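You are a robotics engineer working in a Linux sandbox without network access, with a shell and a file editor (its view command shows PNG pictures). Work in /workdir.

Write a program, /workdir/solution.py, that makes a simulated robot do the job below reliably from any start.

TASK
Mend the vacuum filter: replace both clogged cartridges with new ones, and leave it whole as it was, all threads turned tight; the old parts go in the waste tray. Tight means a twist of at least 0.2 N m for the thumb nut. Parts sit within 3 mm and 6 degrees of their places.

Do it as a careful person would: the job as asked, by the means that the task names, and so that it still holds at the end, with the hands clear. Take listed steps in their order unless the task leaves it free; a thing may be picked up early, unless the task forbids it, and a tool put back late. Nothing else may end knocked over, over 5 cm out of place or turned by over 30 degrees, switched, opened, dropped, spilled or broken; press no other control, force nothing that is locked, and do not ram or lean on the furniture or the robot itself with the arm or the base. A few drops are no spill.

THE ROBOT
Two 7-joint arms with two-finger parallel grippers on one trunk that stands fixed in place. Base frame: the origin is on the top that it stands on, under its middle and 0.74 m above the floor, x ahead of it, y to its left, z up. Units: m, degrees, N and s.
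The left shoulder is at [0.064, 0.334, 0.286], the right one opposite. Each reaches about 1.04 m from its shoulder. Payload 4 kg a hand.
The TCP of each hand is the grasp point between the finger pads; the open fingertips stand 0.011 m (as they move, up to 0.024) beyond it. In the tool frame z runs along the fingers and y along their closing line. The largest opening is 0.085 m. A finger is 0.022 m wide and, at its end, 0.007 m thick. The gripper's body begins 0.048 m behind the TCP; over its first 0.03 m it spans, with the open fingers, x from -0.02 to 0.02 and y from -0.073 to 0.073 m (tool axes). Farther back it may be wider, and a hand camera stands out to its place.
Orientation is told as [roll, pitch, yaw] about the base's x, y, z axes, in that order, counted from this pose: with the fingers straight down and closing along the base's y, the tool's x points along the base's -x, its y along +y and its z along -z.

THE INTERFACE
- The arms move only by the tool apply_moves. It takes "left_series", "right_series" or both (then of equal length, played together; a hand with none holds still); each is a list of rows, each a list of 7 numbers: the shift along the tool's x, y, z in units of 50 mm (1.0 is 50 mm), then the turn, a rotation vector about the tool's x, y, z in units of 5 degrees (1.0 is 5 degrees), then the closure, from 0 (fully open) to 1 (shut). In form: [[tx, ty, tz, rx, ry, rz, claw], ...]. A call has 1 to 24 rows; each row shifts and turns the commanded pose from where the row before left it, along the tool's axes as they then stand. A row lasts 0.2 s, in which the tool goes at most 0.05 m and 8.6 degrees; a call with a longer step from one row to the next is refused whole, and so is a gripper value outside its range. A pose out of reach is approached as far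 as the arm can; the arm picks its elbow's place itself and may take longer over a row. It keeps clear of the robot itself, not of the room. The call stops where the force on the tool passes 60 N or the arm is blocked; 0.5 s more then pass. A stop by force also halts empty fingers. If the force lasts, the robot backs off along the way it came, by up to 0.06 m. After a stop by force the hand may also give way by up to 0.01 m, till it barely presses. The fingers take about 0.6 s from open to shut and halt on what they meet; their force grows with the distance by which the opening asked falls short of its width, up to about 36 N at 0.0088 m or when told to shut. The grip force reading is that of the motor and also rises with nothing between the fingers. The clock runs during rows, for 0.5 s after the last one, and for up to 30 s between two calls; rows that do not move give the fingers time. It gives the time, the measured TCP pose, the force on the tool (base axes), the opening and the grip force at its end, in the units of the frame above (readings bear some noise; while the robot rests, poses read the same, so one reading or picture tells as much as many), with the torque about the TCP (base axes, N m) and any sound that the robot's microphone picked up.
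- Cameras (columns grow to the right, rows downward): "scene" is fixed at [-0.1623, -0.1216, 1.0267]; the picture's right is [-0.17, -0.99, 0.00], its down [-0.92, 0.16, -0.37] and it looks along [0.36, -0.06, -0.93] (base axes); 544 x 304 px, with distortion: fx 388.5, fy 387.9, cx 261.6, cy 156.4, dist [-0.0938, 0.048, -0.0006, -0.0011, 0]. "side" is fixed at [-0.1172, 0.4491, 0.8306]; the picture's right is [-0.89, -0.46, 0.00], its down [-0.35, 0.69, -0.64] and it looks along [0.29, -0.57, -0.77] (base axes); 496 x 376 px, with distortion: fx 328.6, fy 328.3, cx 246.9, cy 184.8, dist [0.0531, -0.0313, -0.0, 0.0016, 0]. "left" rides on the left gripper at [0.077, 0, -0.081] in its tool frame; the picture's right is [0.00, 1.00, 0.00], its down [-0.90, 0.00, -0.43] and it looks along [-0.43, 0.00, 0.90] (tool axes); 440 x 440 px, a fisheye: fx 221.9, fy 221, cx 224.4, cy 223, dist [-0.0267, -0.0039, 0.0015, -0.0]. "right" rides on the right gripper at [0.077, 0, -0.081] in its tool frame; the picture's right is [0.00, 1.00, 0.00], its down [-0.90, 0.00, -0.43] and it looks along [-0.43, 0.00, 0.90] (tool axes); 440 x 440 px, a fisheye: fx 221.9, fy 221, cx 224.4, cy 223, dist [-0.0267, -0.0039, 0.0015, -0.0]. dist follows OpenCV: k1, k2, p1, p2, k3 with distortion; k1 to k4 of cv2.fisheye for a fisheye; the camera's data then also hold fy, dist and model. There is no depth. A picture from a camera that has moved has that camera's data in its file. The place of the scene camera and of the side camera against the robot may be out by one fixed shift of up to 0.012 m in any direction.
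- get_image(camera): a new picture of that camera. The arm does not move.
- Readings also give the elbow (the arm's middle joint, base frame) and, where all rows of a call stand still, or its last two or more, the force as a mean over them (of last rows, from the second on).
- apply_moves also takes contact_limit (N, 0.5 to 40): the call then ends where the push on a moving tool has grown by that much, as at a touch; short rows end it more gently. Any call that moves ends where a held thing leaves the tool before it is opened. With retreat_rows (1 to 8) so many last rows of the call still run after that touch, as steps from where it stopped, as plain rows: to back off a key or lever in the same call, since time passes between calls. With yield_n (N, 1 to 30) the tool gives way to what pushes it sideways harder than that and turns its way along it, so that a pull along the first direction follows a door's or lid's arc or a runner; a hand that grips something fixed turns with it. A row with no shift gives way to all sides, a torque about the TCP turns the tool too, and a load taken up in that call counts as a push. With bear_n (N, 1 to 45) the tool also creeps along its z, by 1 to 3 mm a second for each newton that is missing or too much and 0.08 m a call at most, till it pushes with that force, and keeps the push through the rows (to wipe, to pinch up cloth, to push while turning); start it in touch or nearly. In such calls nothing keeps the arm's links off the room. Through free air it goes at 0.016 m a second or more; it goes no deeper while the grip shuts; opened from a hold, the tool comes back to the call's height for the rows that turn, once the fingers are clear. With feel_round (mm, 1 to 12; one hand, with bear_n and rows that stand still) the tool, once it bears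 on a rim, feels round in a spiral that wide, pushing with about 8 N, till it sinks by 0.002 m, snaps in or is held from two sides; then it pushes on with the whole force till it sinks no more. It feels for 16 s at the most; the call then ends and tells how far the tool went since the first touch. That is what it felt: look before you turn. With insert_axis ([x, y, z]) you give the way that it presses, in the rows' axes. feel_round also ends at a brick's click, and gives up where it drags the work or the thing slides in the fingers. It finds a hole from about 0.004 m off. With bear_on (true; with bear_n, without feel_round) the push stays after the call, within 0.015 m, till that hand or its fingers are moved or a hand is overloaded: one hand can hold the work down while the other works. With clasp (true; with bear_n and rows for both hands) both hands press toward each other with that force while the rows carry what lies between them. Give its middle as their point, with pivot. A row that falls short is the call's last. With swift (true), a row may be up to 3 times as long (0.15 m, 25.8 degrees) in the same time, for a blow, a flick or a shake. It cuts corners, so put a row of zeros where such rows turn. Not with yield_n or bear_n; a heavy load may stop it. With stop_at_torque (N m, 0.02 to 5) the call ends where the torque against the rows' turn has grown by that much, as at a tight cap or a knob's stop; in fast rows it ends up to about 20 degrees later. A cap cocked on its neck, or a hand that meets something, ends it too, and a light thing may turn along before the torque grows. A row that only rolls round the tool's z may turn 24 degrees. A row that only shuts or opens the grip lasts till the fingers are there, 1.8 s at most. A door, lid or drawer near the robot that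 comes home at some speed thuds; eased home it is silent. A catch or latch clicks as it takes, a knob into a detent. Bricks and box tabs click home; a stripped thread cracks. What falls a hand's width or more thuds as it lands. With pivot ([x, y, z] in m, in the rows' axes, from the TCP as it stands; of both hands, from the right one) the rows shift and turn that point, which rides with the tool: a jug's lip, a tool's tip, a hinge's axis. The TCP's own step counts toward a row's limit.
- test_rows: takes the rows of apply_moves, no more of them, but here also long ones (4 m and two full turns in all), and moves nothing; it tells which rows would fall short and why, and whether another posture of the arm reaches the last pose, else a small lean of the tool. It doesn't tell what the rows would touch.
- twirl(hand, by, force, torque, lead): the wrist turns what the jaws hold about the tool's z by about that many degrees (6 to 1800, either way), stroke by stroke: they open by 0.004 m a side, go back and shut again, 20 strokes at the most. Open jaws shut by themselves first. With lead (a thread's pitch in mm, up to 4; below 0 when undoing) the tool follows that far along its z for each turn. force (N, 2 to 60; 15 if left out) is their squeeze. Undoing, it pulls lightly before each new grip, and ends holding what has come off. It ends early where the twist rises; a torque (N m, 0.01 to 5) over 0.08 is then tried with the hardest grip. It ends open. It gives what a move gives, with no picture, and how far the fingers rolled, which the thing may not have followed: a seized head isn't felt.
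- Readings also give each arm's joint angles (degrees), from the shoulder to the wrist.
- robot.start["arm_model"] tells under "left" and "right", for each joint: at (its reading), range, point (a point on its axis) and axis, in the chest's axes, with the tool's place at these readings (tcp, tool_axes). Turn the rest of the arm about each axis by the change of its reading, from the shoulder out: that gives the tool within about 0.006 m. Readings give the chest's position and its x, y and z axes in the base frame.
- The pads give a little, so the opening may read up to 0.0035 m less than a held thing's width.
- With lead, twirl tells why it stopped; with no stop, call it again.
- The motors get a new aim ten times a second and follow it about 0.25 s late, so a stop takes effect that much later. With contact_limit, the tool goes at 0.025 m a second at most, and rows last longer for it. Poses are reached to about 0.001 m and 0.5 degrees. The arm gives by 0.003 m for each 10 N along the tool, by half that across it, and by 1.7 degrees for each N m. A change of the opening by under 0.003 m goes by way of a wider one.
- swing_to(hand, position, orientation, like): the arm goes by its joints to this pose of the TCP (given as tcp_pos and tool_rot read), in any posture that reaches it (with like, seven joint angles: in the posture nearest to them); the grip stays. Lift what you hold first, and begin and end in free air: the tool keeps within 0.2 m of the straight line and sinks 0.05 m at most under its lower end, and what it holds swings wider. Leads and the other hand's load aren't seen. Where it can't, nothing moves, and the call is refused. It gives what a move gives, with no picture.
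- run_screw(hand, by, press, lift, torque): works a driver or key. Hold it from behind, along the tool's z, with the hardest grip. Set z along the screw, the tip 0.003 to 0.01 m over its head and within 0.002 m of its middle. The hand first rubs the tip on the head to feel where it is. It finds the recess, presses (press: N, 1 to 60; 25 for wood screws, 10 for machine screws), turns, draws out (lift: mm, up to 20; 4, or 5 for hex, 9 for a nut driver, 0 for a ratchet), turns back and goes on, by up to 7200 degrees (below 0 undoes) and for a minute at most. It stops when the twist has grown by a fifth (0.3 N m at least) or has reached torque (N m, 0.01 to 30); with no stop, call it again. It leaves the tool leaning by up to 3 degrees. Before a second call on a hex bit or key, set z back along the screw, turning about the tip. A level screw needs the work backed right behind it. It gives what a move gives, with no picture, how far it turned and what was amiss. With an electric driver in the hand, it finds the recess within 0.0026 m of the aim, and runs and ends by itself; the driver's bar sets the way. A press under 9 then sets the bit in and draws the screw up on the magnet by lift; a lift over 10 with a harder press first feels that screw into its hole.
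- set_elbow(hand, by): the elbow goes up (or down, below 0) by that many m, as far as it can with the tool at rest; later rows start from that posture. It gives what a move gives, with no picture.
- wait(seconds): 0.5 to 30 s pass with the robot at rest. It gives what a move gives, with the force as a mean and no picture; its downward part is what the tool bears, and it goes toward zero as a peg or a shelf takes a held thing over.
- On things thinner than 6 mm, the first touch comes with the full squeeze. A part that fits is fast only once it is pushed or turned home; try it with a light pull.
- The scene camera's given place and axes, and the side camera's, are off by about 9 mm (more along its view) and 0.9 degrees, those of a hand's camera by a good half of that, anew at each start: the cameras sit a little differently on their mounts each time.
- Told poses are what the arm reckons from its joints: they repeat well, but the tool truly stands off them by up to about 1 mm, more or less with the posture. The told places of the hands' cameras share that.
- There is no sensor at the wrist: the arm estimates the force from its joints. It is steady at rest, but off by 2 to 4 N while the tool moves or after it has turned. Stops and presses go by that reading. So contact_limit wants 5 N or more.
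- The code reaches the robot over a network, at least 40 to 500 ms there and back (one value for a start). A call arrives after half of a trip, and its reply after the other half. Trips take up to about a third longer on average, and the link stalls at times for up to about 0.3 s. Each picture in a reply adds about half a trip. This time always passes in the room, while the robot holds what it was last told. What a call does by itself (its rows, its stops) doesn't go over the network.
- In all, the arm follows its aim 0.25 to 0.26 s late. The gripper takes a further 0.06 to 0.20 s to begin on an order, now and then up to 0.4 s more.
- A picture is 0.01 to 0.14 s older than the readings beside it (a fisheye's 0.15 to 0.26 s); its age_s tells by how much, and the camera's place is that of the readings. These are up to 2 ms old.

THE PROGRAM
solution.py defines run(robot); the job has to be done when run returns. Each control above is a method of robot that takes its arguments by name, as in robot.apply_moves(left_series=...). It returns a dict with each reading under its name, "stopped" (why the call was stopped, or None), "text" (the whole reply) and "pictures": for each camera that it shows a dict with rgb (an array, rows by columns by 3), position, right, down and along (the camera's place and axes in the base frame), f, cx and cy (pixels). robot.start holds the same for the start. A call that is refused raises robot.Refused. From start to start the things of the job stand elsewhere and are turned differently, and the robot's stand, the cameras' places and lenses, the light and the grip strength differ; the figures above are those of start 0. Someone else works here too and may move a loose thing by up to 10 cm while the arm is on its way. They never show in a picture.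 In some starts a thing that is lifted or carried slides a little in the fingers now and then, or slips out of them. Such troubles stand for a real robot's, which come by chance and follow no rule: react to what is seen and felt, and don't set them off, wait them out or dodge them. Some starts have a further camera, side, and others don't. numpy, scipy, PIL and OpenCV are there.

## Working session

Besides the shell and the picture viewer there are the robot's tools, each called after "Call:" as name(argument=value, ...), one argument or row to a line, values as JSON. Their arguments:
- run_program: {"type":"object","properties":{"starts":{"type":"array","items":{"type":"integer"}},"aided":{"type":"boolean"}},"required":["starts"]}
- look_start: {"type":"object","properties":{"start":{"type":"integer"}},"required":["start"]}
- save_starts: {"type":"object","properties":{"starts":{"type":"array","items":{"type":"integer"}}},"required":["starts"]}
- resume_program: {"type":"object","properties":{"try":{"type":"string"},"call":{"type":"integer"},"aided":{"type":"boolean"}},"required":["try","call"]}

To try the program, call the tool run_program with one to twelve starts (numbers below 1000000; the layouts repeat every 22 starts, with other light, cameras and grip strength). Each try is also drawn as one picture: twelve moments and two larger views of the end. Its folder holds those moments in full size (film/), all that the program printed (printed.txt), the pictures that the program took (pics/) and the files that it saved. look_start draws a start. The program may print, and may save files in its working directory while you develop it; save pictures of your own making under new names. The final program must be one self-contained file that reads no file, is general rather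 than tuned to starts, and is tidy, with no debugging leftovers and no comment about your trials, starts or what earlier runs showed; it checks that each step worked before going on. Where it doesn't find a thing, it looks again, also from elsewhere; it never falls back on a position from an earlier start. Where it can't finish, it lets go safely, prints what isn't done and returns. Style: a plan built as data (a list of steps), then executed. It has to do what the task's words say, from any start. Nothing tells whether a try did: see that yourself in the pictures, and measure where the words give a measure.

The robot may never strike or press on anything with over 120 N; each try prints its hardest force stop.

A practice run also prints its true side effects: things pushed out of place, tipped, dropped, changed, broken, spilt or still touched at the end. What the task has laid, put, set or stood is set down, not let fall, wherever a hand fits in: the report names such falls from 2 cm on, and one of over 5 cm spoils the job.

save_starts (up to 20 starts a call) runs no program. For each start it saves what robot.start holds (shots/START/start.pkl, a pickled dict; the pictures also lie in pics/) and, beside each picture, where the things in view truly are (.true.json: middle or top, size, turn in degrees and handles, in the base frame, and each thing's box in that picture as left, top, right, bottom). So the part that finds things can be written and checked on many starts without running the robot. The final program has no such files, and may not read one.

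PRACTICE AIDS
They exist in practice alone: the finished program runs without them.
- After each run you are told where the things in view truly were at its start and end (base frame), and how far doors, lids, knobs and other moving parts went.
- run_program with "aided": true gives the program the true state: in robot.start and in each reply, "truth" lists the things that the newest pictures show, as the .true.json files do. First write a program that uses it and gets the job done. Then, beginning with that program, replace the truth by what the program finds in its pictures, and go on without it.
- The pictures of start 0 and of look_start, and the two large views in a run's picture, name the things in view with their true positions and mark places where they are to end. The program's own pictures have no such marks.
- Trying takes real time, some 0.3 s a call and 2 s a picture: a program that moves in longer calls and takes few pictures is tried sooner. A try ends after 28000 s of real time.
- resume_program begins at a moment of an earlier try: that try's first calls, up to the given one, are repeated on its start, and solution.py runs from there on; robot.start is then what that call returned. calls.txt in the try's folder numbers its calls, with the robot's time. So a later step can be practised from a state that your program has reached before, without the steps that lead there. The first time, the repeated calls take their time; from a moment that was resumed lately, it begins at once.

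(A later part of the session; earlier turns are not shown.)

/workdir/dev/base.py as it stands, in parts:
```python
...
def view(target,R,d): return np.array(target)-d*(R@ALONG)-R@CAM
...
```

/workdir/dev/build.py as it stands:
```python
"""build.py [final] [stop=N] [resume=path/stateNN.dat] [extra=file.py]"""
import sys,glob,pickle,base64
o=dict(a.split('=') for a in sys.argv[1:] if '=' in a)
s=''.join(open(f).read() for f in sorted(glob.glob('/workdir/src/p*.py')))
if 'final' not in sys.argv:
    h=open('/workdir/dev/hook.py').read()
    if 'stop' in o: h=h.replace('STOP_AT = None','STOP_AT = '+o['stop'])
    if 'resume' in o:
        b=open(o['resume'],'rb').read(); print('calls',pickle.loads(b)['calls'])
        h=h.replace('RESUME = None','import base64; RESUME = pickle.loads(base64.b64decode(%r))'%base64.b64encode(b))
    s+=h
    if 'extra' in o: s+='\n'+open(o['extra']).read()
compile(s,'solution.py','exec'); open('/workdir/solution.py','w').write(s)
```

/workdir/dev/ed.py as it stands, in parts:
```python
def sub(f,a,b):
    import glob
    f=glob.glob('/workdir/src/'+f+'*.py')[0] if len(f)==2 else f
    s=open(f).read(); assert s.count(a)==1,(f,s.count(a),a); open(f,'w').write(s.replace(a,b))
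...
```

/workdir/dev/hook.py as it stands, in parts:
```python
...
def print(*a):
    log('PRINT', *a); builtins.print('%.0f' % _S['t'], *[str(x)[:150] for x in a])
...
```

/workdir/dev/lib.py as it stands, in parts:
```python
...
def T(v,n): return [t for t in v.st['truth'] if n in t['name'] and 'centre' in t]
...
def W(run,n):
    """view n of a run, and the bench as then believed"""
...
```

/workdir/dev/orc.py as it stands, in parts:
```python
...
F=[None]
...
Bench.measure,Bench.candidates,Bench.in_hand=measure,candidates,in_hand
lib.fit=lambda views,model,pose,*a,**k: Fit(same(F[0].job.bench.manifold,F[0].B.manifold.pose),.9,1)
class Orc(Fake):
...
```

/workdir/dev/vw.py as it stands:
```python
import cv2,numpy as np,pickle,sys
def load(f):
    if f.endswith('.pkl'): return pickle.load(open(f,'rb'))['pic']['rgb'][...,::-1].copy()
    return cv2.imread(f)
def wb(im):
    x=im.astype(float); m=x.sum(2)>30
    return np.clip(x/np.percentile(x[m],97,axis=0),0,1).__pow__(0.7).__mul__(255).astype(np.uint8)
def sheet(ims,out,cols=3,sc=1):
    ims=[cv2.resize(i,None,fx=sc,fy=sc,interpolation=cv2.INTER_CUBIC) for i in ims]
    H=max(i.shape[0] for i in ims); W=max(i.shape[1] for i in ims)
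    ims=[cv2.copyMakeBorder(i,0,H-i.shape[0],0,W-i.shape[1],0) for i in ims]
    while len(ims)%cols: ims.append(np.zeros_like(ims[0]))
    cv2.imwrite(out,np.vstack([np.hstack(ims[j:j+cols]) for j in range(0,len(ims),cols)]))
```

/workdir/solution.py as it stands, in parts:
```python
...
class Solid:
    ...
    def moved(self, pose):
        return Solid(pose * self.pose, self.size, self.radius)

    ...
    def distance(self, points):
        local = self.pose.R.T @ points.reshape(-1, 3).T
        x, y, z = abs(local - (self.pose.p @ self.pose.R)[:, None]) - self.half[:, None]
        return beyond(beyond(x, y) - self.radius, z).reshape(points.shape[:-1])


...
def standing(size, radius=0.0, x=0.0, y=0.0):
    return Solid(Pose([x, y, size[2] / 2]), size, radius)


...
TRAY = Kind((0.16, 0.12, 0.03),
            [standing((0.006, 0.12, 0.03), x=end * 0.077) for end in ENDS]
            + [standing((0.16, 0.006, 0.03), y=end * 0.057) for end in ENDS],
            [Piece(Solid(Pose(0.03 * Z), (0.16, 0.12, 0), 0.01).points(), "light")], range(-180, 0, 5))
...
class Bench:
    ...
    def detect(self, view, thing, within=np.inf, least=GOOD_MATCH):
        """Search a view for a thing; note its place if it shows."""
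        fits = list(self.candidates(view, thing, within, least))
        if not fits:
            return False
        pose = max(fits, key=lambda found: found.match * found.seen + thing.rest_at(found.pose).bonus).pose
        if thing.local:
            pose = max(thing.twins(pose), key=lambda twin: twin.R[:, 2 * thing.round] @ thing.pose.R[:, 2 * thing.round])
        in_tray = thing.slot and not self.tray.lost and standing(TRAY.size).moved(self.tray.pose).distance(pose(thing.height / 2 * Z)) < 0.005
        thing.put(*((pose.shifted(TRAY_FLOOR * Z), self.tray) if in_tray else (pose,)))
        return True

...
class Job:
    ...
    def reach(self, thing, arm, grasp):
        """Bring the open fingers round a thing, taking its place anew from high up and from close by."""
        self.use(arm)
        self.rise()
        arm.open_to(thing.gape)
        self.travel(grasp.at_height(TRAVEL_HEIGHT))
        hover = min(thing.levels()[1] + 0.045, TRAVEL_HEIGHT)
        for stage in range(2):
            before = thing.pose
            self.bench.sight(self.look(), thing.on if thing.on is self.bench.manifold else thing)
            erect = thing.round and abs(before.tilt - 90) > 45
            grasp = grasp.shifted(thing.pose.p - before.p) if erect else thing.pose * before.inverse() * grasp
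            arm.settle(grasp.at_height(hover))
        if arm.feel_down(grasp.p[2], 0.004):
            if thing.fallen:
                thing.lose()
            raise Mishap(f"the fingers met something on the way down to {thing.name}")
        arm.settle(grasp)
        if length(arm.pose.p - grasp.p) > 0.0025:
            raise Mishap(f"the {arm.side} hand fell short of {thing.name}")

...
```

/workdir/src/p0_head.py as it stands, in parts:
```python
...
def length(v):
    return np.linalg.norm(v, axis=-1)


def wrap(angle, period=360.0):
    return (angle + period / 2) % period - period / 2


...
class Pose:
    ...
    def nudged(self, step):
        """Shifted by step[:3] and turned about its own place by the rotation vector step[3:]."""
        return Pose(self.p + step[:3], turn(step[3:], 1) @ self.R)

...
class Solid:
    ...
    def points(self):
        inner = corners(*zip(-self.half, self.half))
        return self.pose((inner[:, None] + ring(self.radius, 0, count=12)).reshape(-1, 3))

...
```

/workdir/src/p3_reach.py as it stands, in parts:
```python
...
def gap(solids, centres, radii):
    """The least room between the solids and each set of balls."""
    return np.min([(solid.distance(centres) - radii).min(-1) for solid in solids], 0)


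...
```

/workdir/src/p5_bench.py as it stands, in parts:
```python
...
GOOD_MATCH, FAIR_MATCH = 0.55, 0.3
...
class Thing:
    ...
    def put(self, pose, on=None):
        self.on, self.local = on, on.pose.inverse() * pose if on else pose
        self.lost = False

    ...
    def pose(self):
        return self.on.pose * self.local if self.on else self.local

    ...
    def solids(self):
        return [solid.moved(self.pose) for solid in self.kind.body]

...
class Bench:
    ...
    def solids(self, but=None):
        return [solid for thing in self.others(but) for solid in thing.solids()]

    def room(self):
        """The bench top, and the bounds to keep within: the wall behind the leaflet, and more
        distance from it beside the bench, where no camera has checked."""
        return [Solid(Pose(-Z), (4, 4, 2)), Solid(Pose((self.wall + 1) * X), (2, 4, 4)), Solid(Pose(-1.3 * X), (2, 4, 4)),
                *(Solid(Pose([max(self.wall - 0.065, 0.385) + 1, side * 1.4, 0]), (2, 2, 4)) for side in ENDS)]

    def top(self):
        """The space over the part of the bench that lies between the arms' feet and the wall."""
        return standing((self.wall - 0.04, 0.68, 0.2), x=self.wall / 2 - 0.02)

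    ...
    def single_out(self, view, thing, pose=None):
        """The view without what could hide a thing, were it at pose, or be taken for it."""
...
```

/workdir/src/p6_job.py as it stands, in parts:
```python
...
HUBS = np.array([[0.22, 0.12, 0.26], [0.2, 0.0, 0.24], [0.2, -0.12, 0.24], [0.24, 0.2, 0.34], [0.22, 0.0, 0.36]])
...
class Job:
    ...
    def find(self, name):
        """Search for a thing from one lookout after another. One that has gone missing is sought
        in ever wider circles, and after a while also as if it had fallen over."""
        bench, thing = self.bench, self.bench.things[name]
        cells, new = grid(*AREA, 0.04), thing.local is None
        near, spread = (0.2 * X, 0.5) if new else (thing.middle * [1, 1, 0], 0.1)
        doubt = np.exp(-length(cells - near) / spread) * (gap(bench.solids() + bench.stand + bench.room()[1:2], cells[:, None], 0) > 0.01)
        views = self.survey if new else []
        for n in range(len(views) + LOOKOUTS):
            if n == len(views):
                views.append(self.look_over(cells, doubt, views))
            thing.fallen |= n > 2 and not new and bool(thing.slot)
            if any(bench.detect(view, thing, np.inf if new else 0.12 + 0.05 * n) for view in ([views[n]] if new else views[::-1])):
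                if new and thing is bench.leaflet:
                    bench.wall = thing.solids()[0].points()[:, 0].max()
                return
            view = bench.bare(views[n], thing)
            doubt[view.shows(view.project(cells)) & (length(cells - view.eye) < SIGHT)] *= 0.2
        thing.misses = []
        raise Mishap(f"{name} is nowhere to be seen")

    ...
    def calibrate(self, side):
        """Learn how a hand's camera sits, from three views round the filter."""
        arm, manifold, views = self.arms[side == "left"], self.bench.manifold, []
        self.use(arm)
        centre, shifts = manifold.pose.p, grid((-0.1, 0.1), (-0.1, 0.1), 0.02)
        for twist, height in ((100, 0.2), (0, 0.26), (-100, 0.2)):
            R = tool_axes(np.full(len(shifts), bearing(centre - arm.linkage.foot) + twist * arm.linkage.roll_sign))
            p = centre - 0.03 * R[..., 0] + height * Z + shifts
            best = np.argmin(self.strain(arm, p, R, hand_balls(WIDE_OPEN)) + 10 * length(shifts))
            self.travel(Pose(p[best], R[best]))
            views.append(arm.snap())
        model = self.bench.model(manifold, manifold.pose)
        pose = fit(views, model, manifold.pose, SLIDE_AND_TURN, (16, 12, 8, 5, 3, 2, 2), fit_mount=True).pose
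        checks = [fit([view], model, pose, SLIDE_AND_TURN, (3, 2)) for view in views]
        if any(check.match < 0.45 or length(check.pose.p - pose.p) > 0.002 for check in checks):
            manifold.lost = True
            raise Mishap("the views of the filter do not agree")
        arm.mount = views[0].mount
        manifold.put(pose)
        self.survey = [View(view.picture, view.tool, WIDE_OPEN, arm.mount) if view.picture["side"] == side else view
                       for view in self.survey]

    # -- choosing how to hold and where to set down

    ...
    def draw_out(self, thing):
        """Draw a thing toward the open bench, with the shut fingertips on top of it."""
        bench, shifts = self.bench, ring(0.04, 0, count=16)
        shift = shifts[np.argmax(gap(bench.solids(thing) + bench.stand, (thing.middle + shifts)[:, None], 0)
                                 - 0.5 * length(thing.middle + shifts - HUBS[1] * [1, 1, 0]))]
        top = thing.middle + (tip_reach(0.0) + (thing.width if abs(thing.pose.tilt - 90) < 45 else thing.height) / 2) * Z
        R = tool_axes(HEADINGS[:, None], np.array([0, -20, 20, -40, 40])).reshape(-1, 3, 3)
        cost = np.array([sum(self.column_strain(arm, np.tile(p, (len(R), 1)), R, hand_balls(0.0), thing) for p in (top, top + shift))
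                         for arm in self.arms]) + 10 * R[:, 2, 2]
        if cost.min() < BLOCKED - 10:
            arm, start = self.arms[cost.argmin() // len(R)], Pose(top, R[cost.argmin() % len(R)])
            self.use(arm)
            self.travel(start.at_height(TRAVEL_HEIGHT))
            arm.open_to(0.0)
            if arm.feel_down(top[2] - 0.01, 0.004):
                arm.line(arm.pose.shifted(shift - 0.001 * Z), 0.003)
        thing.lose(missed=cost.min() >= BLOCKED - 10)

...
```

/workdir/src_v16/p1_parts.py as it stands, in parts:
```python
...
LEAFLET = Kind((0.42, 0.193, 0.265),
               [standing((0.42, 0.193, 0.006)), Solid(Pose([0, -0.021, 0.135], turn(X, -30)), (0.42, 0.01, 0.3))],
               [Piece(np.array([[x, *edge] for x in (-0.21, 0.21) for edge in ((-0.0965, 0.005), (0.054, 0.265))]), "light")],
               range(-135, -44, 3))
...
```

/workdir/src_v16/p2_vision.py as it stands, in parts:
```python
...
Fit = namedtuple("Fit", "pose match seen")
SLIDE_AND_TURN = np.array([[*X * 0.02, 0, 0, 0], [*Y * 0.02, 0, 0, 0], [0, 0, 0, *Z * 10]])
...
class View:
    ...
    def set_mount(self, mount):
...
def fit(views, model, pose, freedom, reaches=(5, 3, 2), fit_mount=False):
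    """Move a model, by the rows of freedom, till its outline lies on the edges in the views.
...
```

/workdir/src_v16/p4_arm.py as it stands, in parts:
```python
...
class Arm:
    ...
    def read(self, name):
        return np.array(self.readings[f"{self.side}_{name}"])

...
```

```bash
cd /workdir/dev; cat > lf.py <<'E'
from lib import *
for s in [117]+list(range(121,132)):
    run='026:%d'%s; r='/workdir/runs/026_start%d/'%s
    d=pickle.load(open(r+'state08.dat','rb'))['state']; mounts={k:v[1] for k,v in d['arms'].items()}
    L=open(r+'log.txt').read().split('STEP 8')[0]; nv=L.count('VIEW')
    n4=open(r+'log.txt').read().split('STEP 4')[0].count('VIEW')
    _,B=W(run,nv+1); lf=B.leaflet; tr=None; vs=[]
    for n in range(1,nv+1):
        v,_=W(run,n); v.set_mount(mounts[v.d['h']]); vs.append(v)
        t=T(v,'leaflet'); tr=t[0] if t else tr
    if s==117: print(tr)
    def e(p): return '%s %5.1f'%(((p.p-tr['centre'])[:2]*1e3).round(1),wrap(p.yaw-tr['yaw'],90))
    out=[]
    for sel in ([v for v in vs[:n4] if v.d['h']=='right'],vs):
        f=fit([B.single_out(v,lf) for v in sel],LEAFLET.outline,lf.pose,SLIDE_AND_TURN,(8,5,3,2)); out.append('%s m%.2f'%(e(f.pose),f.match))
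    print(s,nv,e(lf.pose),'|',' | '.join(out))
E
python3 lf.py
```

```text
{'name': 'leaflet', 'centre': [0.41, -0.049, 0.133], 'size': [0.42, 0.193, 0.265], 'yaw': -89.0, 'tilt': 0, 'foot_top_z': [0.0, 0.265]}
117 8 [-1.5  3.4]   0.8 | [1.3 2.3]   0.9 m0.80 | [ 1.4 -0.3]   0.6 m0.77
121 7 [1.6 2.2]  -0.4 | [-0.1  0.6]  -0.4 m0.94 | [0.2 0.4]  -0.3 m0.93
122 7 [6.8 3.5]   0.5 | [0.7 2. ]   0.4 m0.93 | [0.9 1.6]   0.3 m0.90
123 7 [-3.4 -0.8]   0.1 | [0.6 0.4]   0.3 m0.92 | [0.8 0.3]   0.2 m0.92
124 7 [-3.6 -6.1]   0.3 | [-0.7 -1.9]   0.3 m0.80 | [-0.5 -1.6]   0.3 m0.88
125 7 [ 3.8 -1.4]  -0.1 | [1.4 1.3]  -0.3 m0.80 | [1.2 0.5]  -0.3 m0.88
126 7 [-1.6 -3.5]  -0.1 | [-0.4 -1.6]  -0.2 m0.86 | [ 0.2 -1.2]   0.3 m0.78
127 7 [ 1.8 -2.7]   0.2 | [1.8 1.5]   0.1 m0.87 | [1.5 1.7]  -0.3 m0.77
128 7 [-0.6  6. ]   0.5 | [2.6 2.1]   0.5 m0.90 | [2.2 1.5]   0.2 m0.91
129 7 [-8.6  4.1]   0.2 | [1.9 2.8]   0.2 m0.91 | [1.7 1. ]  -0.3 m0.81
130 9 [-8.1 -1.1]   0.2 | [ 0.6 -0.2]  -0.0 m0.96 | [ 0.5 -0.3]  -0.0 m0.93
131 7 [ 2.5 -1.2]  -0.3 | [ 0.9 -1.5]  -0.5 m0.98 | [ 1.3 -1.3]  -0.6 m0.89
```

```bash
cd /workdir/dev; sed -e "s/B.leaflet/B.tray/; s/'leaflet'/'waste tray'/; s/LEAFLET/TRAY/" lf.py > lf2.py; python3 lf2.py; cat ed.py; grep -n "tray has been moved" -B8 ../runs/026_start121/log.txt | cut -c1-200 | head -30
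```

```text
{'name': 'waste tray', 'centre': [0.217, 0.232, 0.015], 'size': [0.16, 0.12, 0.03], 'yaw': -84.0, 'tilt': 0, 'foot_top_z': [0.0, 0.03]}
117 8 [-2.2 -3. ]   0.8 | [-2.6 -1.3]   0.6 m0.81 | [-2.4 -0.8]   0.4 m0.67
121 7 [-1.1  7.5]   0.2 | [ 1.4 -5.3]  -0.7 m0.43 | [-0.7  0.8]  -0.5 m0.64
122 7 [-0.4 -0.7]   0.7 | [-2.  -1.2]   0.4 m0.74 | [-2.3 -1.2]   0.5 m0.75
123 7 [ -3.  -12.4]   0.9 | [-2.3 -8.6]   0.8 m0.43 | [ -2.8 -13.4]   0.8 m0.47
124 7 [-1.2 -8.2]  -0.6 | [-1.8 -9.7]   0.2 m0.60 | [ -1.8 -10.1]   0.2 m0.62
125 7 [-0.5 -1.6]  -0.1 | [-0.1 -0.7]   0.0 m0.78 | [-0.2  0.4]   0.0 m0.81
126 7 [1.4 0.7]  -0.6 | [2.5 0.7]  -0.6 m0.73 | [ 0.8 -0.4]   0.3 m0.58
127 7 [-2.8  1.5]   1.1 | [-3.5  2.3]  -0.2 m0.69 | [-3.8  2. ]  -0.3 m0.62
128 7 [-2.4  1. ]   0.7 | [-0.8  1.4]   0.8 m0.71 | [-0.8  1.5]   0.8 m0.70
129 7 [-2.2 -8. ]  -1.3 | [-1.4 -8.3]   0.1 m0.60 | [-1. -9.]   0.7 m0.54
130 9 [0.8 1.1]  -0.1 | [1.4 0.8]   0.1 m0.85 | [1.1 0.8]   0.1 m0.86
131 7 [1.2 0.5]  -0.0 | [-3.6 -8.4]  -0.4 m0.61 | [-4.6 -9.9]  -0.3 m0.58
def sub(f,a,b):
    import glob
    f=glob.glob('/workdir/src/'+f+'*.py')[0] if len(f)==2 else f
    s=open(f).read(); assert s.count(a)==1,(f,s.count(a),a); open(f,'w').write(s.replace(a,b))
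def between(f,a,z,b):
    import glob
    f=glob.glob('/workdir/src/'+f+'*.py')[0] if len(f)==2 else f
    s=open(f).read(); assert s.count(a)==1,(f,s.count(a),a); i=s.index(a); j=s.index(z,i+len(a)) if z else len(s); open(f,'w').write(s[:i]+b+s[j:])
484-  640.8    #346 get_image camera=right ->       
485-  640.8   VIEW 30 right
486-  640.8     measure manifold match 0.98 seen 0.18 d 3.3 at [0.1932 0.1382 0.058 ] tilt 0 ERR [ 0.2 -0.8 -0. ] yaw 0.1 ttilt 0
487-  640.8     measure leaflet match 1.00 seen 0.20 d 4.1 at [0.4118 0.1443 0.1325] tilt 0 ERR [-1.2 -0.7 -0.5] yaw -0.7 ttilt 0
488-  640.8     measure tray match 0.88 seen 0.84 d 8.1 at [0.2096 0.4225 0.015 ] tilt 0 ERR [-0.4 -0.5  0. ] yaw -0.6 ttilt 0
489-  640.8     measure yoke match 1.00 seen 0.18 d 3.7 at [0.0482 0.1437 0.006 ] tilt 0 ERR [-4.8 -0.3  0. ] yaw -0.7 ttilt 0
490-  640.8     measure nut 2 match 0.84 seen 1.00 d 1.0 at [0.2601 0.3052 0.009 ] tilt 0 ERR [0.1 0.2 0. ] yaw 0.0 ttilt 0
491-  640.8     measure tray match 0.88 seen 0.84 d 8.1 at [0.2096 0.4225 0.015 ] tilt 0 ERR [-0.4 -0.5  0. ] yaw -0.6 ttilt 0
492:  640.8 PRINT put the first clogged cartridge in the tray: tray has been moved
```

```bash
cd /workdir; rm -rf src_v17; cp -r src src_v17; cd dev; python3 - <<'E'
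from ed import *
sub('p5','''    def top(self):''','''    def place_wall(self, views=()):
        """The wall stands right behind the leaflet; calibrated views tell more exactly where that is."""
        leaflet = self.leaflet
        if views:
            found = fit([self.single_out(view, leaflet) for view in views], LEAFLET.outline, leaflet.pose, SLIDE_AND_TURN, (8, 5, 3, 2))
            if found.match > GOOD_MATCH:
                leaflet.put(found.pose)
        self.wall = leaflet.solids()[0].points()[:, 0].max()

    def top(self):''')
sub('p6','''                    bench.wall = thing.solids()[0].points()[:, 0].max()
''','''                    bench.place_wall()
''')
sub('p6','''                       for view in self.survey]
''','''                       for view in self.survey]
        self.bench.place_wall([view for view in self.survey if view.calibrated] + views)
''')
sub('p6','''        shift = shifts[np.argmax(gap(bench.solids(thing) + bench.stand, (thing.middle + shifts)[:, None], 0)
                                 - 0.5 * length(thing.middle + shifts - HUBS[1] * [1, 1, 0]))]
''','''        room = gap(bench.solids(thing) + bench.stand + bench.room()[1:], (thing.middle + shifts)[:, None], 0)
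        shift = shifts[np.argmax(np.minimum(room, 0.08) - 0.5 * length(thing.middle + shifts - HUBS[1] * [1, 1, 0]))]
''')
E
(timeout 570 python3 orc.py 0:11 move=0 slip=0 > /tmp/b1.txt 2>&1 & timeout 570 python3 orc.py 11:22 move=0 slip=0 > /tmp/b2.txt 2>&1; wait); cat /tmp/b1.txt /tmp/b2.txt | cut -c1-200
```

```text
0 FAIL@5 takes 0 sim 81 cpu 78 12x the right hand has no free way 
1 FAIL@7 takes 0 sim 67 cpu 53 12x the left hand has no free way 
2 FAIL@7 takes 0 sim 44 cpu 96 12x the right hand has no free way 
3 FAIL@7 takes 0 sim 48 cpu 27 12x the right hand has no free way 
4 FAIL@7 takes 0 sim 69 cpu 91 12x the right hand has no free way 
5 FAIL@7 takes 0 sim 42 cpu 106 12x the right hand has no free way 
6 FAIL@7 takes 0 sim 117 cpu 46 12x the left hand has no free way 
7 FAIL@7 takes 0 sim 72 cpu 45 12x the left hand has no free way 
11 FAIL@7 takes 0 sim 45 cpu 104 12x the right hand has no free way 
12 FAIL@7 takes 0 sim 42 cpu 94 12x the right hand has no free way 
13 FAIL@7 takes 0 sim 120 cpu 76 12x the right hand has no free way 
14 FAIL@8 takes 0 sim 154 cpu 3 12x no hand could get at nut 1 
15 FAIL@8 takes 0 sim 113 cpu 3 12x no hand could get at nut 1 
16 FAIL@8 takes 0 sim 164 cpu 5 12x no hand could get at nut 1 
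17 FAIL@7 takes 0 sim 68 cpu 53 12x the right hand has no free way 
18 FAIL@7 takes 0 sim 40 cpu 119 12x the right hand has no free way 
19 FAIL@8 takes 0 sim 115 cpu 4 12x no hand could get at nut 1 
20 FAIL@7 takes 0 sim 87 cpu 34 12x the right hand has no free way 
21 FAIL@7 takes 0 sim 43 cpu 73 12x the right hand has no free way 
```

```bash
cd /workdir/dev; python3 - <<'E'
from ed import *
sub('/workdir/dev/orc.py',"lib.fit=lambda views,model,pose,*a,**k: Fit(","lib.fit=lambda views,model,pose,*a,**k: Fit(F[0].B.leaflet.pose.nudged(np.r_[F[0].rng.normal(0,.0015,2),0,0,0,F[0].rng.normal(0,.4)]),.9,1) if model is LEAFLET.outline else Fit(")
E
(timeout 570 python3 orc.py 0:11 move=0 slip=0 > /tmp/b1.txt 2>&1 & timeout 570 python3 orc.py 11:22 move=0 slip=0 > /tmp/b2.txt 2>&1; wait); cat /tmp/b1.txt /tmp/b2.txt | cut -c1-200
```

```text
0 OK takes 17 sim 1977 cpu 38  
1 OK takes 15 sim 1625 cpu 20 tray has been moved; new c 1 has been moved 
2 OK takes 16 sim 1971 cpu 28  
3 OK takes 15 sim 1733 cpu 27 tray has been moved 
4 OK takes 16 sim 1770 cpu 28  
5 OK takes 15 sim 1849 cpu 26  
6 OK takes 16 sim 1750 cpu 30  
7 OK takes 16 sim 1658 cpu 29 nut 2 is off its place; yoke is off its place 
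8 OK takes 15 sim 1621 cpu 31 tray has been moved 
9 OK takes 15 sim 1621 cpu 27  
10 OK takes 15 sim 1658 cpu 21  
11 OK takes 15 sim 1664 cpu 25 yoke is off its place 
12 OK takes 15 sim 1676 cpu 24  
13 OK takes 15 sim 1713 cpu 22  
14 OK takes 15 sim 1757 cpu 29  
15 OK takes 14 sim 1559 cpu 15  
16 OK takes 15 sim 1672 cpu 27  
17 OK takes 15 sim 1802 cpu 28 tray has been moved; new c 2 has been moved 
18 OK takes 15 sim 1639 cpu 21  
19 OK takes 15 sim 1634 cpu 24  
20 OK takes 16 sim 2007 cpu 31  
21 OK takes 15 sim 1729 cpu 29 tray has been moved; nut 2 is off its place 
```

```bash
cd /workdir; python3 dev/build.py final; wc -l solution.py; awk 'length>140{print FILENAME": "FNR": "length}' solution.py; python3 -m pyflakes solution.py 2>&1 | head; python3 - <<'E'
import ast,re,collections
s=open('/workdir/solution.py').read(); t=ast.parse(s)
names=set()
for n in ast.walk(t):
    if isinstance(n,(ast.FunctionDef,ast.ClassDef)): names.add(n.name)
for n in t.body:
    if isinstance(n,ast.Assign):
        for x in ast.walk(n):
            if isinstance(x,ast.Name) and isinstance(x.ctx,ast.Store): names.add(x.id)
for n in sorted(names):
    if len(re.findall(r'\b'+n+r'\b',s))<2: print('unused',n)
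# unused locals / args
for f in ast.walk(t):
    if isinstance(f,ast.FunctionDef):
        st={x.id for x in ast.walk(f) if isinstance(x,ast.Name) and isinstance(x.ctx,ast.Store)}|{a.arg for a in f.args.args}
        ld={x.id for x in ast.walk(f) if isinstance(x,ast.Name) and isinstance(x.ctx,ast.Load)}
        if st-ld-{'_','self'}: print(f.name,st-ld)
E
grep -n "truth\|open(\|pickle\|start [0-9]" solution.py; cp solution.py final_v2.py
```

```text
1630 solution.py
solution.py: 940: 142
python3.13: No module named pyflakes
unused __call__
unused __mul__
reach {'stage'}
```

```bash
cd /workdir/dev; python3 - <<'E'
from ed import *
sub('p5','''        in_tray = thing.slot and not self.tray.lost and standing(TRAY.size).moved(self.tray.pose).distance(pose(thing.height / 2 * Z)) < 0.005
''','''        middle = pose(thing.height / 2 * Z)
        in_tray = thing.slot and not self.tray.lost and standing(TRAY.size).moved(self.tray.pose).distance(middle) < 0.005
''')
sub('p6','for stage in range(2):','for _ in range(2):')
E
cd ..; python3 dev/build.py final; cp solution.py final_v2.py; awk 'length>140' solution.py
```

```text
(no output)
```

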